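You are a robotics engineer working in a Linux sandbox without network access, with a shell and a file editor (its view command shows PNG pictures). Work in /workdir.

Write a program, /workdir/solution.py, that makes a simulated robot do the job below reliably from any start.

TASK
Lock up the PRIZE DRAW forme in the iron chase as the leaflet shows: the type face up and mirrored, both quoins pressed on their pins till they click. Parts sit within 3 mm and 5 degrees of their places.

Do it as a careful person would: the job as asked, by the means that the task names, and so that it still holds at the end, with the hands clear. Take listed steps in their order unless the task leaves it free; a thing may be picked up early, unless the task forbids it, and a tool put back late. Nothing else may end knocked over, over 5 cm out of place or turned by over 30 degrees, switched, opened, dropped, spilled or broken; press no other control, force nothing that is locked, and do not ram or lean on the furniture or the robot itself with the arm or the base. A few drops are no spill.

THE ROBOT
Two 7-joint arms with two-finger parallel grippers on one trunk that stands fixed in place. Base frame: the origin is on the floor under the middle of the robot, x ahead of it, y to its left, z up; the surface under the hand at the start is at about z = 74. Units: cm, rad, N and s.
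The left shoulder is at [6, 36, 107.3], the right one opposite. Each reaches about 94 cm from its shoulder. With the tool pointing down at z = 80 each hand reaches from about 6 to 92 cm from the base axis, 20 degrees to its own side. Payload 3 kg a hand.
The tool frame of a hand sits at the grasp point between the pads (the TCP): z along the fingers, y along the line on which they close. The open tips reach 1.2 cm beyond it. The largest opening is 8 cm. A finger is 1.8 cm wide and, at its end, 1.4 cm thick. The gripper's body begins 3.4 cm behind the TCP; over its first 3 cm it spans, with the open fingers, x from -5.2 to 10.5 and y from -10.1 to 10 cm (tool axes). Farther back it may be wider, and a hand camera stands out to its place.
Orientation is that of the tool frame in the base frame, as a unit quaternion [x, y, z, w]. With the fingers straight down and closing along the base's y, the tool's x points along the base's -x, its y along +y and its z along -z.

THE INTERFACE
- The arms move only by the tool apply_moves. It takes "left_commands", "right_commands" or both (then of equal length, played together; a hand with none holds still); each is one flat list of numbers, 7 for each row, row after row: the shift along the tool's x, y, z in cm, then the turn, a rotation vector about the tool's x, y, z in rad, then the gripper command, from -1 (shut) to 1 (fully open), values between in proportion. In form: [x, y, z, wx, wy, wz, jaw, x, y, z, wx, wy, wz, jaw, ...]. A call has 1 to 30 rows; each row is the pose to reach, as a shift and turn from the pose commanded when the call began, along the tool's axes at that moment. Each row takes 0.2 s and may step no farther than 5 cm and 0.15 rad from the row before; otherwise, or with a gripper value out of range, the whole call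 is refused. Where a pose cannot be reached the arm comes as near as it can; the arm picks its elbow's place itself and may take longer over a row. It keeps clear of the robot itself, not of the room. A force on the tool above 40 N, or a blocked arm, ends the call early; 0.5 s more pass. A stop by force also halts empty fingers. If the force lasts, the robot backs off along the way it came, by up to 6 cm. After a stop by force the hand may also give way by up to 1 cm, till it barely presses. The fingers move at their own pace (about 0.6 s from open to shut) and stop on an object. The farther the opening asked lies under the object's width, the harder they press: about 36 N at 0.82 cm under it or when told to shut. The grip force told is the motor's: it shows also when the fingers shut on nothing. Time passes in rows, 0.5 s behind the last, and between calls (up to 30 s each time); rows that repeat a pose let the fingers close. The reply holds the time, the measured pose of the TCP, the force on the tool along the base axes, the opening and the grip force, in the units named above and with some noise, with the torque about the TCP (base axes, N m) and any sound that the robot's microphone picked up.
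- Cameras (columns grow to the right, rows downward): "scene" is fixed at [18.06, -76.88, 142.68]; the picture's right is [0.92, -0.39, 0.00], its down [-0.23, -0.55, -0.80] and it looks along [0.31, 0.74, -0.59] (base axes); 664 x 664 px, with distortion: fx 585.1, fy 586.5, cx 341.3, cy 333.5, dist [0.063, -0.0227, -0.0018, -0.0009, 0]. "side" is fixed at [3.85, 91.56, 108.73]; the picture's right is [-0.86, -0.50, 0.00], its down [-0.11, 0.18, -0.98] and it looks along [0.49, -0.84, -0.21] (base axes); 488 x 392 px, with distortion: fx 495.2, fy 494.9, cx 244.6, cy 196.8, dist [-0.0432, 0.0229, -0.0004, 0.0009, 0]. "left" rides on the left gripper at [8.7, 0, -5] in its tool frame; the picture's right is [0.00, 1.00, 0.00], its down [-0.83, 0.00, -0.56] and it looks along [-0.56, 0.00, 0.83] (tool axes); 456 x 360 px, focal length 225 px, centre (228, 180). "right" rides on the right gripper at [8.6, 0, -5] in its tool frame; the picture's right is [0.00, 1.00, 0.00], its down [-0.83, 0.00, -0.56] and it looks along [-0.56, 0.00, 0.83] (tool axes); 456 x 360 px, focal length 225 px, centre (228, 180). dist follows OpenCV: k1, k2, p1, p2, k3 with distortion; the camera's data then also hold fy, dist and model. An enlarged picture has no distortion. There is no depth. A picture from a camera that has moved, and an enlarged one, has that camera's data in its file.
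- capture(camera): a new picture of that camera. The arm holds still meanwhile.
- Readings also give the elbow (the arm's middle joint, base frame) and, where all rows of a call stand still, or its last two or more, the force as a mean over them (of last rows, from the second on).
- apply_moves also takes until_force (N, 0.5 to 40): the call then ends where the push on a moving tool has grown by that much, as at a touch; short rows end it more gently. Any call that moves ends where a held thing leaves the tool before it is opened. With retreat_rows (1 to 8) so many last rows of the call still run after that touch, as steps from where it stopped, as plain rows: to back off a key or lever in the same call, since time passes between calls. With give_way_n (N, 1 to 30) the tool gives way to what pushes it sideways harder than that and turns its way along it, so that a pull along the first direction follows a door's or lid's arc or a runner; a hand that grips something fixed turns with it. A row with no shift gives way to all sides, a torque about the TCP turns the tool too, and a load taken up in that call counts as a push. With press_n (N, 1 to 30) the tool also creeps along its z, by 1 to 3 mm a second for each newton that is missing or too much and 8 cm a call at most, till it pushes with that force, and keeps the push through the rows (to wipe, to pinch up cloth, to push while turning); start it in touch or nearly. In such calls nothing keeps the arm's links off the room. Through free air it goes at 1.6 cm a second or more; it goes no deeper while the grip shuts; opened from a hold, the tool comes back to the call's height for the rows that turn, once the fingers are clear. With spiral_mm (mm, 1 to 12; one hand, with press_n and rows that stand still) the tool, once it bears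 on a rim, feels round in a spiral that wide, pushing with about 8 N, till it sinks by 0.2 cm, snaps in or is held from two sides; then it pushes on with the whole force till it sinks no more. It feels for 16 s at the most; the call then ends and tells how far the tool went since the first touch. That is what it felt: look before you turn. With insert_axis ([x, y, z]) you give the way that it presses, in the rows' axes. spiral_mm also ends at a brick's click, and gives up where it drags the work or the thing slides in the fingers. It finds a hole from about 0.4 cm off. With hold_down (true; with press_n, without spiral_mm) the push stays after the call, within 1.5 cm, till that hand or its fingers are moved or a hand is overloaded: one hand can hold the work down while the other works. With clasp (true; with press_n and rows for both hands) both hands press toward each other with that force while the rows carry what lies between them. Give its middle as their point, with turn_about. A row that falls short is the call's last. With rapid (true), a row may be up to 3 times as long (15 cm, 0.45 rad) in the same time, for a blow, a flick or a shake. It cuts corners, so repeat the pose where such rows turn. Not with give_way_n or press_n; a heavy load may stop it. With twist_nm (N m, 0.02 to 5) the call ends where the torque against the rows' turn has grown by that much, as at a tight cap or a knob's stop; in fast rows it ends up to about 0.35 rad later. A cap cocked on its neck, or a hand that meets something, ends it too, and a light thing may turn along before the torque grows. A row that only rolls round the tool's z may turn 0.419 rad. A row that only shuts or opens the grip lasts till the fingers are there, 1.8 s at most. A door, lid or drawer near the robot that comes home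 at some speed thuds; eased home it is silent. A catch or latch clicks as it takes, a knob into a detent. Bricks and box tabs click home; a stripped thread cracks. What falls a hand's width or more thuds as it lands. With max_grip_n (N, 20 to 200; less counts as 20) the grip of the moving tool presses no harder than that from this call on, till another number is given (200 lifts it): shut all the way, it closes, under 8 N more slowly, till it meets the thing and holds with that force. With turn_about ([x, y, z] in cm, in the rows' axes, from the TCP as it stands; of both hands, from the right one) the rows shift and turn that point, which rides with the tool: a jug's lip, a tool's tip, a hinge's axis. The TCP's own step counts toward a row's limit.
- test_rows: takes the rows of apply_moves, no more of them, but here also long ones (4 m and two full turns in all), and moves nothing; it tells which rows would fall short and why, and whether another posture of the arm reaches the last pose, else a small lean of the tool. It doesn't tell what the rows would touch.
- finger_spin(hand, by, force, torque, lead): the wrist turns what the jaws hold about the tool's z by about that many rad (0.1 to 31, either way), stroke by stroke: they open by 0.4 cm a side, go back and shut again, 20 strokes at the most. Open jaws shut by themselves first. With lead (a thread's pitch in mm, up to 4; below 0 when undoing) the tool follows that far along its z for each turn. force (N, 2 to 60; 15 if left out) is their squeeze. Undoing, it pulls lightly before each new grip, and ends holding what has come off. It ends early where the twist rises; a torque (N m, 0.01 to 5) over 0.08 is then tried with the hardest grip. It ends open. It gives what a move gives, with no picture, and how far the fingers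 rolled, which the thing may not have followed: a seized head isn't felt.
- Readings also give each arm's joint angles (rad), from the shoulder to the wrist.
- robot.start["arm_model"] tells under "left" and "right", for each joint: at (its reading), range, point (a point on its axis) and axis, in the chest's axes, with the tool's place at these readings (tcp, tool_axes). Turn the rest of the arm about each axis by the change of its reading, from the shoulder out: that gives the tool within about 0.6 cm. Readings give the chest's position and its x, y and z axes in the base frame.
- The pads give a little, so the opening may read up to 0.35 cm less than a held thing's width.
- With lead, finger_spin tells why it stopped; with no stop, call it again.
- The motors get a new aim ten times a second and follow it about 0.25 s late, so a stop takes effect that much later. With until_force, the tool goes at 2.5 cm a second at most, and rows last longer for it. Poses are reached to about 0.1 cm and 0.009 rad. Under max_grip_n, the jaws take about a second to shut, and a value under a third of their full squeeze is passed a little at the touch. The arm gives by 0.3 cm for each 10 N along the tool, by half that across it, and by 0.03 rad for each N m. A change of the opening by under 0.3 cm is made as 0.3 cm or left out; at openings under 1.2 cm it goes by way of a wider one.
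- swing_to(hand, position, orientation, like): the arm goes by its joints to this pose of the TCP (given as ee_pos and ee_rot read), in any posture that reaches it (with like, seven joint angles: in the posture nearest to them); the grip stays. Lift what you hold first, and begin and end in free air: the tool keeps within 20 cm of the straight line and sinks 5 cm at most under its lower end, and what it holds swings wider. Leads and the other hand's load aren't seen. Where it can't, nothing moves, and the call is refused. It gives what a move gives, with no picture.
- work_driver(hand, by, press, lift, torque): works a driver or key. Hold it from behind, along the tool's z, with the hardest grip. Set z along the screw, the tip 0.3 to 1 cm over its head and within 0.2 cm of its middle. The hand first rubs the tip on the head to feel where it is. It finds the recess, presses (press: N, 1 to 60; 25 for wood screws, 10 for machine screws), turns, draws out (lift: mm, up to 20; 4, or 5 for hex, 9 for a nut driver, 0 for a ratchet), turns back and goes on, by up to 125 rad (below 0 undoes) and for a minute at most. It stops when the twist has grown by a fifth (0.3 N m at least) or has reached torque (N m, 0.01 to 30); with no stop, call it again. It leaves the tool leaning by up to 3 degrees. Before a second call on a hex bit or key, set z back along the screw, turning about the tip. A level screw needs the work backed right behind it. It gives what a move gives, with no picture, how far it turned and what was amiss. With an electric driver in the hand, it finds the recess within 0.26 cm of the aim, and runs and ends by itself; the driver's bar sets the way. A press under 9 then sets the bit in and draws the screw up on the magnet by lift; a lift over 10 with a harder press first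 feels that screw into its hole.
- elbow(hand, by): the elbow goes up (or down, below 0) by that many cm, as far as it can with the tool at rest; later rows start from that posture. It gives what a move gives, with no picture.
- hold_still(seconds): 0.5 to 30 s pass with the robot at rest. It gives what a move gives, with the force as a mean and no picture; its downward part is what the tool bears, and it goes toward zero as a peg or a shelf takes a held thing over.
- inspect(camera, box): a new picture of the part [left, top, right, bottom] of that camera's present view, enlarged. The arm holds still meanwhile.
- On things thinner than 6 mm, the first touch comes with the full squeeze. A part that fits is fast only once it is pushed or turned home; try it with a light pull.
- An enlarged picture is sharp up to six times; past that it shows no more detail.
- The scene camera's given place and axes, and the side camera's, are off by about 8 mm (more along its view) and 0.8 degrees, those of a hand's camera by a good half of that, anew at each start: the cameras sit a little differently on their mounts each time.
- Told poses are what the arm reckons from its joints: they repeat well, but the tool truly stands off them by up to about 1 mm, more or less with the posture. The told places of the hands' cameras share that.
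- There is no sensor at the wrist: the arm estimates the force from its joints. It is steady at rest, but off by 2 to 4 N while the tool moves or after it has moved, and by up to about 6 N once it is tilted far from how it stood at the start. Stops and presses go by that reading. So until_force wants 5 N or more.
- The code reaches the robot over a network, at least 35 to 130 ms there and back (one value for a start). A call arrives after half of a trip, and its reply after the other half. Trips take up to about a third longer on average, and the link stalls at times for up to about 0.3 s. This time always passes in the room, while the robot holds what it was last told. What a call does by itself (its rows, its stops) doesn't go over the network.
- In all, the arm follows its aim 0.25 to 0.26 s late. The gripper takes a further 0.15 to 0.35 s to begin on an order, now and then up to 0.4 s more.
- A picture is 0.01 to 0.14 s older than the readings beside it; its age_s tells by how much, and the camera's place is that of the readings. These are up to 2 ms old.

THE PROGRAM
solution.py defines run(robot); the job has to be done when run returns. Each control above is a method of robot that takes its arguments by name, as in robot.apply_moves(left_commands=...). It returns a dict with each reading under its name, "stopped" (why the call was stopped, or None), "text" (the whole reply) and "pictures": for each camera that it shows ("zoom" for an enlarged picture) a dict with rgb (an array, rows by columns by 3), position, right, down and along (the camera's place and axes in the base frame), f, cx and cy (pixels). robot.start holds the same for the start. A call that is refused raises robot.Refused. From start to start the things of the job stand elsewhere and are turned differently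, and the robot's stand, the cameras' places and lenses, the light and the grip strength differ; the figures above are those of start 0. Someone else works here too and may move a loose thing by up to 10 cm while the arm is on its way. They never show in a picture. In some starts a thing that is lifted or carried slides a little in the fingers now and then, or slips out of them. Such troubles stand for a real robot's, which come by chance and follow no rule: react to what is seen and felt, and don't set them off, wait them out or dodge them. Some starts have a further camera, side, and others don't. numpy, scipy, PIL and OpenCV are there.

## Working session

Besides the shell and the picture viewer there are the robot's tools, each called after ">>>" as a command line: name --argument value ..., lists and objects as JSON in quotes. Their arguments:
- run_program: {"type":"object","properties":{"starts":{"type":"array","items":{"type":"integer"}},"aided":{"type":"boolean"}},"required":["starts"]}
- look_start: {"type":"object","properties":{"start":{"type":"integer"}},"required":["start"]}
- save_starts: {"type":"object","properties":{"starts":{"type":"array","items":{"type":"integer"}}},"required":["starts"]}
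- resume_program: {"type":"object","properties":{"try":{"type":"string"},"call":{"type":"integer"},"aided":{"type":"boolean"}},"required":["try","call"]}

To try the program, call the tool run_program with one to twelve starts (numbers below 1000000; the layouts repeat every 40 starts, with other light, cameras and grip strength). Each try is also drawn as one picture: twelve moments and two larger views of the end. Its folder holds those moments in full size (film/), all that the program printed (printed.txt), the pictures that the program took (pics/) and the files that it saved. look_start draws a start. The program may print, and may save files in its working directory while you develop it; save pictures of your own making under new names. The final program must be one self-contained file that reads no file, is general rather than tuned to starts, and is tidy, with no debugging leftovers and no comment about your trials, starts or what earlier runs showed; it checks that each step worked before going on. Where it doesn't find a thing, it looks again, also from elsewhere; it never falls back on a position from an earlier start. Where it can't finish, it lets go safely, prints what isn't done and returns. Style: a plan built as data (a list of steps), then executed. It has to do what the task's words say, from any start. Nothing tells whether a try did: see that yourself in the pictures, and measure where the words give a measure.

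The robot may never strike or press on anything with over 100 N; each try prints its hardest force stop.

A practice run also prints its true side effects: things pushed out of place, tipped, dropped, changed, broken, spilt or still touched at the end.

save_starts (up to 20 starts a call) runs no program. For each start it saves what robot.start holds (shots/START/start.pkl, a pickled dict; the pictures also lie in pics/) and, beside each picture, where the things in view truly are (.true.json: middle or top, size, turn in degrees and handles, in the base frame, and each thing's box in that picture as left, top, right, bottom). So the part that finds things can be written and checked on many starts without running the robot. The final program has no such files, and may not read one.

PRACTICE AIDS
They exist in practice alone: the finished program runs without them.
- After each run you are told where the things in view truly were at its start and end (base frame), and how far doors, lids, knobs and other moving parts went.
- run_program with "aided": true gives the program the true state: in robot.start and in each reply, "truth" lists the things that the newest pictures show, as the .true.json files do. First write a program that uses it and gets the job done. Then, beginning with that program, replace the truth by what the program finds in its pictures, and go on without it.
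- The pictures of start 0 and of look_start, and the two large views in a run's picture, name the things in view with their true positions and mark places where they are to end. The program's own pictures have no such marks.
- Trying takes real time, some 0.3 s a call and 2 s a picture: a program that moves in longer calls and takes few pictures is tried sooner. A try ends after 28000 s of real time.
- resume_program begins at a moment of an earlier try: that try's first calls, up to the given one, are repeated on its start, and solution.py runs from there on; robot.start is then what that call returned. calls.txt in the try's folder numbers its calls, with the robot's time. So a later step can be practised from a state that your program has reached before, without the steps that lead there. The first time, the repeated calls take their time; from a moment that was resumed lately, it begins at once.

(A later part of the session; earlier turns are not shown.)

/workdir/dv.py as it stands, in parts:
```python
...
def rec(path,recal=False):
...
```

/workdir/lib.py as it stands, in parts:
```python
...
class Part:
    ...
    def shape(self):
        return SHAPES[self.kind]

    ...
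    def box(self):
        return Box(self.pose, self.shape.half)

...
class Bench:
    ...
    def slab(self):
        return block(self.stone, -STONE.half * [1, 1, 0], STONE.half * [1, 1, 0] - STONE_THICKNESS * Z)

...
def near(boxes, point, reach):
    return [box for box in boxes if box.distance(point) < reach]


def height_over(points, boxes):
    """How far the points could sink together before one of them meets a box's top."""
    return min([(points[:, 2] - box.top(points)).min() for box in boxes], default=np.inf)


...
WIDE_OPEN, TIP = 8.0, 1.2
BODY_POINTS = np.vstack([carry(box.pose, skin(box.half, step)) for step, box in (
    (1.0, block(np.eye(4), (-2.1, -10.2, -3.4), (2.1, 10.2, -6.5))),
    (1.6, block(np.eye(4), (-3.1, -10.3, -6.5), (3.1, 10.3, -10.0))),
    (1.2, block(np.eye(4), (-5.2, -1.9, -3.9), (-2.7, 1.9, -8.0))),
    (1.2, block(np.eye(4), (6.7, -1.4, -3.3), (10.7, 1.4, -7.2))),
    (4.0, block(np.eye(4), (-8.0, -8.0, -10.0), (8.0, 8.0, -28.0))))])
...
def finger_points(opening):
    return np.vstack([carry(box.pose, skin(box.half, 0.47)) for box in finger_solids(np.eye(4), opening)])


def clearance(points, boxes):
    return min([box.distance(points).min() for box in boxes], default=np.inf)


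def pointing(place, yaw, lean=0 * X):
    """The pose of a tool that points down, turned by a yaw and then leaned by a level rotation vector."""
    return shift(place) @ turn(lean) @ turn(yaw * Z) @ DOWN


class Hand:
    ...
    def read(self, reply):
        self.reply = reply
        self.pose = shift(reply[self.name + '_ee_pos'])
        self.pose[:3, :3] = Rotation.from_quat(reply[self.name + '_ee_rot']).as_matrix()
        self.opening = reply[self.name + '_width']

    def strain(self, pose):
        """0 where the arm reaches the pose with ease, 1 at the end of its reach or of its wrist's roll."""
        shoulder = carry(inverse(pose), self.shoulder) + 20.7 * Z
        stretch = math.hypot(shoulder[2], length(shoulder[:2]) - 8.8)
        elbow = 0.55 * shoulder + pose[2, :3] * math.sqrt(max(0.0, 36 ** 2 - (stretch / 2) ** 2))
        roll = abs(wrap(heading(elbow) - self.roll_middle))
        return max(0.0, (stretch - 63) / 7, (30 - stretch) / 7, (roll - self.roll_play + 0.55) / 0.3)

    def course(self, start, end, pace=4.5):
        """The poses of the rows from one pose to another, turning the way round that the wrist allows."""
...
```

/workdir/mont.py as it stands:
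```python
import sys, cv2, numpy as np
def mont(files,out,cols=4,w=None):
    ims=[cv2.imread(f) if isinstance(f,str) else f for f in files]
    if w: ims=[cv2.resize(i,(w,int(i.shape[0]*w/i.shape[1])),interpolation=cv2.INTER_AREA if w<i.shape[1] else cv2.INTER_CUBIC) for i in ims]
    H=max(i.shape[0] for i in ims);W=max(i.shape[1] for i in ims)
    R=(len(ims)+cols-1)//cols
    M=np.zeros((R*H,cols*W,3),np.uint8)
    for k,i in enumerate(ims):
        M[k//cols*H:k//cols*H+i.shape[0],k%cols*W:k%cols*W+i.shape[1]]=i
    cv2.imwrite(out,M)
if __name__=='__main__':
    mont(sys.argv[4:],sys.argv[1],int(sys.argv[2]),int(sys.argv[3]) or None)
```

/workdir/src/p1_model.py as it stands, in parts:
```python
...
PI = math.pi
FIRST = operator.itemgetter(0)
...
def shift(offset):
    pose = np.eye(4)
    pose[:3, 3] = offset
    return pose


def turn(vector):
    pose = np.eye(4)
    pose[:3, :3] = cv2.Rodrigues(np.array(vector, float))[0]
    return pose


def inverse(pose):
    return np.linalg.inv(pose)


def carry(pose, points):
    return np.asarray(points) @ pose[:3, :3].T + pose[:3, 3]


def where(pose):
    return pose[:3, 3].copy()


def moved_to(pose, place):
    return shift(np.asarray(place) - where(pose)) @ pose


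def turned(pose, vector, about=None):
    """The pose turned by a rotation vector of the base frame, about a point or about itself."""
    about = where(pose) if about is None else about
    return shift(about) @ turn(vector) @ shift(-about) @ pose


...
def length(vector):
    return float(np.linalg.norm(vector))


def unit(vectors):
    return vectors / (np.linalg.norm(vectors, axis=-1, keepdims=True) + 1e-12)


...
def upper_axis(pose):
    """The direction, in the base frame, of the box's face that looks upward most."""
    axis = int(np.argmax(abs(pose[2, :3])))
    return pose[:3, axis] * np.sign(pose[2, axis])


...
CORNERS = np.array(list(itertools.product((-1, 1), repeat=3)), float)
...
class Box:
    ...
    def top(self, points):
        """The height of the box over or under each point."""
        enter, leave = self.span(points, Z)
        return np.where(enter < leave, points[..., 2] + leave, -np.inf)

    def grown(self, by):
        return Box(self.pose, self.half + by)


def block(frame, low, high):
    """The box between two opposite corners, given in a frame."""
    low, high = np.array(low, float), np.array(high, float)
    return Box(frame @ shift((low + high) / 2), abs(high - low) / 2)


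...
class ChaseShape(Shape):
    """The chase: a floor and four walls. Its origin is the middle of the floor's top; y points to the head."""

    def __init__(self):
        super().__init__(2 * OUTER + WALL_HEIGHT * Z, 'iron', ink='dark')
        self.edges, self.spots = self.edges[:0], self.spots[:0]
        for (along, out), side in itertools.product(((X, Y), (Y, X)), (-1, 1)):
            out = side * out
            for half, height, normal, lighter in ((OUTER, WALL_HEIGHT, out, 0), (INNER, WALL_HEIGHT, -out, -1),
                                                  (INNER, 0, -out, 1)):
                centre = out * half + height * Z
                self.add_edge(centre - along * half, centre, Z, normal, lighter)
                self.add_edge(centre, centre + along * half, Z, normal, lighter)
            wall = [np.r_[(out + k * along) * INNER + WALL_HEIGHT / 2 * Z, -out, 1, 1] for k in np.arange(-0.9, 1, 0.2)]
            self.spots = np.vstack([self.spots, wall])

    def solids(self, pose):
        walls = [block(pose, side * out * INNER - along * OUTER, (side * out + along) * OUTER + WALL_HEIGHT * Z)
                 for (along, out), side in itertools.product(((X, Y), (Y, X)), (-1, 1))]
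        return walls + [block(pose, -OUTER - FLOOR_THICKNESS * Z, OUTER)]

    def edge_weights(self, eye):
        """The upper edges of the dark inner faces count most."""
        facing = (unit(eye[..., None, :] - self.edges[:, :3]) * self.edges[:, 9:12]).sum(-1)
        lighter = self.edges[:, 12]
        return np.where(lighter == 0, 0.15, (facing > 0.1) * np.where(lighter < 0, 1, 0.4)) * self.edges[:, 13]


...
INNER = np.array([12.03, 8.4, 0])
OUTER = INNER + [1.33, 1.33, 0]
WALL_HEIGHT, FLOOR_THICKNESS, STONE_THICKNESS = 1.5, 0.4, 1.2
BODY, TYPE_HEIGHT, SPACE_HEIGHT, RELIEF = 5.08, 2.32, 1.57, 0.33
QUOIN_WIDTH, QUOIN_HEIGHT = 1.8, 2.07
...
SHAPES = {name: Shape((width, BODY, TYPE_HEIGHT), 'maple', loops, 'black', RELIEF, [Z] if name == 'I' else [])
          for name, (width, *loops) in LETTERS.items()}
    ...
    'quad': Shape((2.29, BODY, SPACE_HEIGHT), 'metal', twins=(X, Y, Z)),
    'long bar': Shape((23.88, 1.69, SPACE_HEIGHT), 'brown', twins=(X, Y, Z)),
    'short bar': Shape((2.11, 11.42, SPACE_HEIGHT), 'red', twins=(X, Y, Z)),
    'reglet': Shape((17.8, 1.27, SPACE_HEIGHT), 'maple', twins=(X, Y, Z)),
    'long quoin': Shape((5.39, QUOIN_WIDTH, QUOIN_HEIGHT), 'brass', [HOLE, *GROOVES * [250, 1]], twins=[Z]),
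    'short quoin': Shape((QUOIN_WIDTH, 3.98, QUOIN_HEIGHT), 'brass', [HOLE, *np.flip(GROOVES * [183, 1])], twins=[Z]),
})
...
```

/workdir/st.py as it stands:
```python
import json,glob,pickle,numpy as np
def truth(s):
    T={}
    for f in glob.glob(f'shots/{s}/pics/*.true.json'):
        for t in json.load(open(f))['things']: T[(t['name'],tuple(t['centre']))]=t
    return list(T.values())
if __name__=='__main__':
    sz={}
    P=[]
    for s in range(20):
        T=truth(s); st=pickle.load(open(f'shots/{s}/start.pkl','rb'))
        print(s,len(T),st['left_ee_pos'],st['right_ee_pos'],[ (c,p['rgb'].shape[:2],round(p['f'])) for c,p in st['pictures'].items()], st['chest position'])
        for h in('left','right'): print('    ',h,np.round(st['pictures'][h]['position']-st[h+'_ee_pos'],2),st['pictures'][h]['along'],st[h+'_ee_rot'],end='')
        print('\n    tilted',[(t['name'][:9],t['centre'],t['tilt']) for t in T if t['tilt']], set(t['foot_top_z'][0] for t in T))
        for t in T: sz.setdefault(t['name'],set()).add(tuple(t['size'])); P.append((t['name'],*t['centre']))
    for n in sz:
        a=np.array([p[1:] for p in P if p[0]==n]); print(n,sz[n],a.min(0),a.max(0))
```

View /workdir/v/q.png

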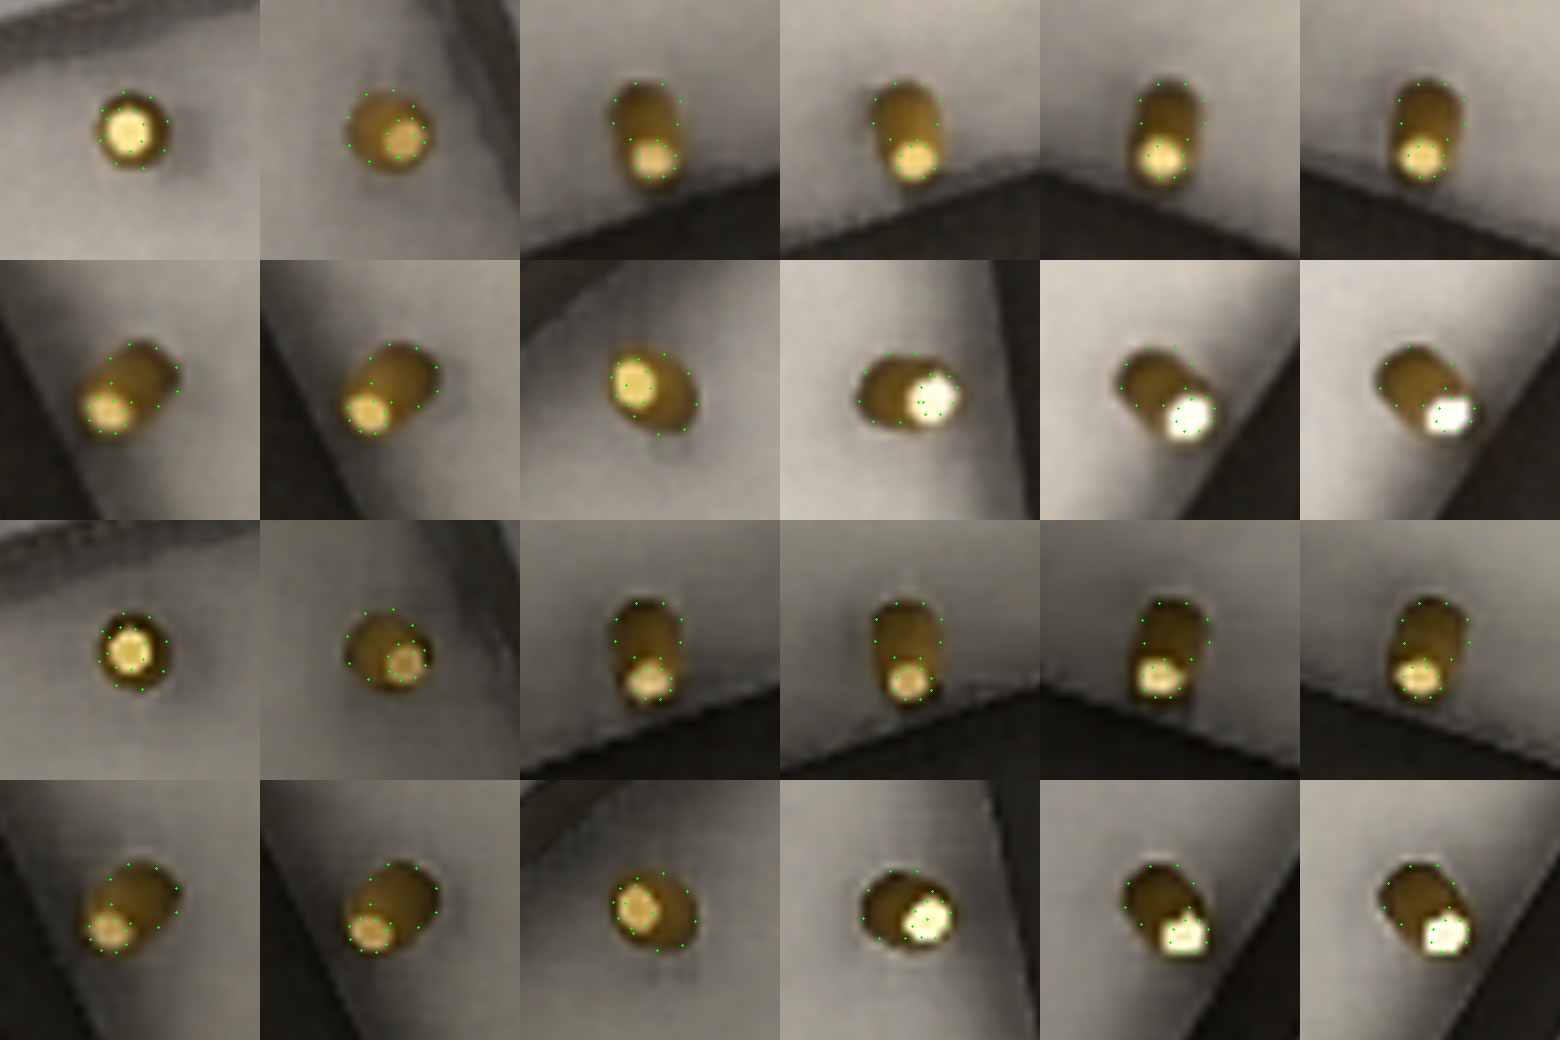

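```bash
cd /workdir
python - <<'E'
s=open('src/p1_model.py').read()
s=s.replace("""        return walls + [block(pose, -OUTER - FLOOR_THICKNESS * Z, OUTER)]
""","""        pins = [block(pose @ shift(pin), (-0.3, -0.3, 0), (0.3, 0.3, PIN_HEIGHT)) for pin in (FOOT_PIN, SIDE_PIN)]
        return walls + pins + [block(pose, -OUTER - FLOOR_THICKNESS * Z, OUTER)]
""").replace("BODY, TYPE_HEIGHT,","FOOT_PIN, SIDE_PIN, PIN_HEIGHT = (0, -7.45, 0), (11.08, 0.95, 0), 0.8\nBODY, TYPE_HEIGHT,",1)
s=s.replace("a floor and four walls.","a floor, four walls, two pins.")
open('src/p1_model.py','w').write(s)
E
cat > src/p6_plan.py <<'E'


# ---------------------------------------------------------------- the plan

@dataclass(eq=False)
class Step:
    """A part and the place of its middle in the chase. A quoin goes on a pin; all else is packed to the head and left."""
    kind: str
    place: np.ndarray
    on_pin: bool = False

    @property
    def spans_chase(self):
        return SHAPES[self.kind].half[0] > INNER[0] - 1


def line(left, head, *kinds):
    """Steps that set the parts side by side from a left edge on, with their upper edges at 'head'."""
    for kind in kinds:
        half = SHAPES[kind].half
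        yield Step(kind, np.array([left, head, 0]) + half * [1, -1, 1])
        left += 2 * half[0]


def quoin(kind, pin):
    return Step(kind, pin + QUOIN_HEIGHT / 2 * Z, on_pin=True)


TYPE_LEFT = -INNER[0] + 2 * SHAPES['short bar'].half[0]
TYPE_HEAD = INNER[1] - 2 * SHAPES['long bar'].half[1]
MEASURE, LEADING, _ = 2 * SHAPES['reglet'].half

# Left and right are as seen from the foot of the chase, so the lines read from right to left.
PLAN = [
    *line(-INNER[0], INNER[1], 'long bar'),
    *line(-INNER[0], TYPE_HEAD, 'short bar'),
    *line(TYPE_LEFT, TYPE_HEAD, 'star', *reversed('PRIZE')),
    *line(TYPE_LEFT, TYPE_HEAD - BODY, 'reglet'),
    *line(TYPE_LEFT, TYPE_HEAD - BODY - LEADING, 'quad', *reversed('DRAW')),
    *line(TYPE_LEFT + MEASURE, TYPE_HEAD, 'short bar'),
    *line(-INNER[0], TYPE_HEAD - 2 * BODY - LEADING, 'long bar'),
    quoin('long quoin', FOOT_PIN),
    quoin('short quoin', SIDE_PIN),
]


# ---------------------------------------------------------------- choosing how to take, set down and push

HOVER, LIFT = 6.0, 4.2  # how far the empty hand stops short of a part, and how high a part is carried
RELEASE = 0.4  # how much wider than a part the jaws open to let go
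LEAD = 0.35  # a part comes down this far from its neighbours and is then slid up to them
FLOAT = 0.18  # the least height at which a part is let go
OVERSHOOT = 0.12
PACK = Y - X


def cheapest(options, work_out):
    """Options are (least cost, arguments); work_out gives (further cost, result) or None. Gives the best of those."""
    best = None
    for cost, *arguments in sorted(options, key=FIRST):
        if best and cost >= best[0]:
            break
        found = work_out(*arguments)
        if found and (not best or cost + found[0] < best[0]):
            best = cost + found[0], found[1]
    return best


def lean_of(tool):
    return math.acos(min(1.0, -tool[2, 2]))


def width_in(grip, shape):
    return 2 * shape.half[np.argmax(abs(grip[1, :3]))]


def grips(part):
    """(cost, the part's pose in the tool's frame) for the ways to take it from above."""
    half, up = part.shape.half, np.rint(upper_axis(part.pose) @ part.pose[:3, :3])
    for closing in np.vstack([np.eye(3), -np.eye(3)]):
        if closing @ up or abs(closing) @ half > 3:
            continue
        frame, along = np.eye(4), np.cross(up, closing)
        frame[:3, :3] = np.c_[along, closing, -up]
        reach = abs(along) @ half
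        offsets = {max(0.0, reach - 0.45), max(0.0, reach - 0.95), *np.arange(0, reach - 0.5, reach / 5)[:5 if reach > 3 else 1]}
        offsets |= {-offset for offset in offsets}
        for offset, depth, pitch in itertools.product(offsets, (1.2, 0.95, 0.7), (0, -0.2, 0.2, -0.38, 0.38, -0.6, -0.75)):
            tool = shift(offset * along + (abs(up) @ half - depth) * up) @ frame @ turn(pitch * Y) @ shift(-TIP * Z)
            rest = reach - abs(offset)
            yield abs(offset) / reach + 0.5 * (rest < 0.9) + 2 * (rest > 7.5) + 6 * (1.3 - depth) ** 2, inverse(tool)


@dataclass(eq=False)
class Grasp:
    hand: Hand
    part: Part
    grip: np.ndarray
    tool: np.ndarray
    opening: float


class Planner:
    """Works out moves that keep the fingers and the hand's body clear of all that is on the bench."""

    def __init__(self, bench, hands):
        self.bench, self.hands = bench, hands

    def room(self, tool, opening, but=None):
        """The fingers' distance from the things round them; below zero also where the hand's body comes too near."""
        solids = near(self.bench.solids(but), where(tool), 24)
        room = clearance(carry(tool, finger_points(round(opening, 1))), near(solids, where(tool), opening / 2 + 4))
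        return room if room < 0 or clearance(carry(tool, BODY_POINTS), solids) > 0.4 else -1.0

    def holds(self, part):
        """(least cost, hand, grip) for the grips that a hand can reach."""
        for cost, grip in grips(part):
            tool = part.pose @ inverse(grip)
            for hand in self.hands:
                if hand.strain(tool) < 1 and lean_of(tool) < 1.1:
                    yield cost + 2 * lean_of(tool) + 2 * hand.strain(tool), hand, grip

    def approach(self, hand, part, grip):
        """(cost, grasp). The tool may stand a little askew to a leaning part: the jaws then draw the part square."""
        square = part.pose @ inverse(grip)
        roll = math.asin(square[2, 1])
        for play, skew in itertools.product((1.7, 1.1, 0.7, 0.45), sorted({0, min(abs(roll), 0.25) * (abs(roll) > 0.1)})):
            tool, opening = square @ turn(math.copysign(skew, roll) * X), width_in(grip, part.shape) + play
            if self.room(tool, opening) > 0.13 + 0.08 * play:
                return 1 / play + 3 * skew, Grasp(hand, part, grip, tool, opening)
        return None

    def landing(self, hand, part, grip, step):
        """(cost, the tool's poses) to bring the part down at its place, or where it can be pushed there from."""
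        chase, half, width = self.bench.chase, part.shape.half, width_in(grip, part.shape)
        hold = min((twin @ inverse(grip) for twin in part.shape.twins), key=lambda pose: 0)
        solids = near(self.bench.solids(part), carry(chase, step.place), part.shape.radius + 8)
        padded = [box.grown(np.array([0.17, 0.17, 0.15])) for box in solids]
        lead = 0 * X if step.on_pin else -LEAD * PACK

        def work_out(hold, short):
            place = step.place + short
            body = carry(chase, place + lead * [not step.spans_chase, 1, 1] + FLOAT * Z + part.shape.skin)
            if not step.on_pin and clearance(body, solids) < (-0.05 if step.spans_chase else 0.12):
                return None
            drop = max(FLOAT, *[-height_over(carry(chase @ shift(at) @ hold, finger_points(round(opening, 1))), padded)
                                for at, opening in ((place + lead, width), (place, width + RELEASE))])
            entry, end = (shift(at + drop * Z) for at in (place + lead, place - lead / LEAD * OVERSHOOT * (short == 0)))
            if drop > 1.05 or self.room(chase @ end @ hold, width, part) < 0:
                return None
            poses = [entry, end]
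            if step.spans_chase:
                low = min(drop, 0.45)
                rest, tilt = (drop - low) / (half[0] + hold[0, 3]), (WALL_HEIGHT + 0.45 - low) / (2 * half[0])
                if rest > tilt:
                    return None
                poses = [shift((low - drop) * Z) @ turned(pose, -angle * Y, where(pose) - half[0] * X)
                         for pose, angle in ((entry, tilt), (end, tilt), (end, rest))]
            return 4 * drop ** 2, [chase @ pose @ hold for pose in poses]

        options = []
        for hold in (twin @ inverse(grip) for twin in part.shape.twins):
            tool = chase @ shift(step.place) @ hold
            if lean_of(tool) < 0.7 and hand.strain(tool) < 1:
                gaps = (0,) if step.on_pin else (0, 0.55, 1.0, 1.8, 2.15)
                options += [(4 * lean_of(tool) + 2 * hand.strain(tool) + 0.5 * (x + y + (x > 0) + (y > 0)), hold, x * X - y * Y)
                            for x in gaps[:1 if step.spans_chase else None] for y in gaps]
        return cheapest(options, work_out)

    def delivery(self, part, step):
        """(cost, grasp) with which the part can go from where it lies straight into the chase."""
        def work_out(hand, grip):
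            tools = [self.bench.chase @ shift(step.place) @ twin @ inverse(grip) for twin in part.shape.twins]
            if any(lean_of(tool) < 0.7 and hand.strain(tool) < 1 for tool in tools):
                taken = self.approach(hand, part, grip)
                landed = taken and self.landing(hand, part, grip, step)
                return landed and (taken[0] + landed[0] - 0.7, taken[1])
            return None

        return cheapest(self.holds(part), work_out) if part.is_face_up else None

    def spots(self, part, attitude):
        """(cost, pose) for free and level places on the stone where the part could lie that way up."""
        stone, solids = self.bench.stone, self.bench.solids(part)
        corners = CORNERS * (part.shape.half + 0.6)
        for x, y in itertools.product(range(-33, 34, 3), range(-12, 13, 3)):
            place = carry(stone, [x, y, 0])
            around = near(solids, place, part.shape.radius + 5)
            floor = -height_over(place[None], around)
            if floor > FLOOR_THICKNESS + 0.2:
                continue
            things = [box for box in around if box.top(where(box.pose)) > place[2] + floor + 0.2]
            for yaw in np.arange(8) * PI / 4:
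                pose = stone @ shift([x, y, floor + abs(attitude[2, :3]) @ part.shape.half]) @ turn(yaw * Z) @ attitude
                room = clearance(carry(pose, part.shape.skin), things)
                if room > 1.2 and np.isfinite(self.bench.slab().top(carry(pose, corners))).all():
                    yield 6 / min(room, 4.5) + 0.03 * (length(place - where(part.pose)) + abs(x)), pose

    def set_down(self, hand, part, grip, pose):
        """The tool's pose to let the part go so that it comes to lie at this pose; it may tip over the last bit."""
        for short in (0, 0.2, 0.4, 0.55):
            tool = pose @ inverse(grip)
            held = turned(pose, short * unit(np.cross(tool[:3, 2], -Z)))
            lowest = [carry(each, CORNERS * part.shape.half)[:, 2].min() for each in (pose, held)]
            tool = shift((lowest[0] - lowest[1] + FLOAT) * Z) @ held @ inverse(grip)
            if lean_of(tool) < 0.85 and hand.strain(tool) < 0.8:
                if self.room(tool, width_in(grip, part.shape) + 2 * RELEASE, part) > 0.2:
                    return tool
        return None

    def push(self, part, step, way):
        """(hand, opening, start, end) to push the part up to its neighbours in this direction of the chase."""
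        chase, half, across = self.bench.chase, part.shape.half, abs(np.cross(Z, way))
        face = (step.place - way * half) * [1, 1, 0]
        outline = carry(inverse(chase), part.skin) - face

        def work_out(hand, opening, tool, behind):
            start, end = (chase @ shift(by * way) @ tool for by in (-behind, OVERSHOOT))
            room = min(self.room(start, opening), 0.1 + self.room(chase @ shift(-0.3 * way) @ tool, opening, part))
            return (0.3 / min(room, 0.35) - 0.85, (hand, opening, start, end)) if room > 0.12 else None

        options = []
        for quarter, opening, side, height, gap in itertools.product(
                range(4), (0, 3.2), (0, -0.5, 0.5, -1.7, 1.7, -4, 4, -8, 8), (0.4, 1.05, 1.5), (0.4, 0.25, 0.15)):
            tool = pointing(0 * X, quarter * PI / 2)
            is_flat = abs(tool[:3, 1] @ way) > 0.5
            if abs(side) < 0.7 * across @ half and height < 2 * half[2] - 0.5 and (is_flat or not opening):
                reach = opening / 2 + FINGER_THICKNESS if is_flat else FINGER_WIDTH / 2
                tool = moved_to(tool, face + side * across - reach * way + (height + TIP) * Z)
                behind = gap + max(0.0, (outline[abs(outline @ across - side) < 1.7] @ -way).max())
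                options += [(abs(side) / (across @ half) + 0.3 * (height + opening) + 2 * hand.strain(chase @ tool)
                             + 0.02 * len(hand.course(hand.aim, chase @ tool)) + hand.is_parked,
                             hand, opening, tool, behind) for hand in self.hands if hand.strain(chase @ tool) < 1]
        found = cheapest(options, work_out)
        return found and found[1]
E
grep -n "FOOT_PIN" src/p1_model.py; python -c "
from dv import *
V,B,R=rec('010_start3');print({(tuple(v.size),round(v.focal)) for v in V[:40]})
print(R['log'][30]['text'])"; grep -h -i -m3 "stopped\|sound\|heard" runs/00[4-8]*/printed.txt | cut -c1-300 | head
```

```text
260:        pins = [block(pose @ shift(pin), (-0.3, -0.3, 0), (0.3, 0.3, PIN_HEIGHT)) for pin in (FOOT_PIN, SIDE_PIN)]
290:FOOT_PIN, SIDE_PIN, PIN_HEIGHT = (0, -7.45, 0), (11.08, 0.95, 0), 0.8
{((np.int64(456), np.int64(360)), 574), ((np.int64(456), np.int64(360)), 586), ((np.int64(456), np.int64(360)), 570), ((np.int64(456), np.int64(360)), 419), ((np.int64(456), np.int64(360)), 364), ((np.int64(456), np.int64(360)), 264), ((np.int64(456), np.int64(360)), 418), ((np.int64(456), np.int64(360)), 582), ((np.int64(456), np.int64(360)), 576), ((np.int64(456), np.int64(360)), 302), ((np.int64(456), np.int64(360)), 225), ((np.int64(456), np.int64(360)), 366), ((np.int64(456), np.int64(360)), 405), ((np.int64(456), np.int64(360)), 408), ((np.int64(456), np.int64(360)), 263), ((np.int64(456), np.int64(360)), 407), ((np.int64(456), np.int64(360)), 301)}
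stopped stopped in row 18 (right hand): the force on the tool changed by as much as was asked; the commanded pose now lies on the row's line, as far along as the tool got
floor 7.9 [50.09, 4.01, 76.82] [1.1, -1.8, -1.9] 0.0 28.0 ["stopped in row 18 (right hand): the force on the tool changed by as much as was asked; the commanded pose now lies on the row's line, as far along as the tool got"]
stopped stopped in row 13 (right hand): the force on the tool changed by as much as was asked; the commanded pose now lies on the row's line, as far along as the tool got
push 30.3 [55.25, 4.03, 77.21] [ 0.   -0.03  0.01] [-1.1, -3.5, -3.0] 0.0 24.7 ['stopped in row 29 (right hand): the force on the tool changed by as much as was asked; the']Traceback (most recent call last):
  File "<string>", line 4, in <module>
    print(R['log'][30]['text'])
          ~^^^^^^^
KeyError: 'log'
```

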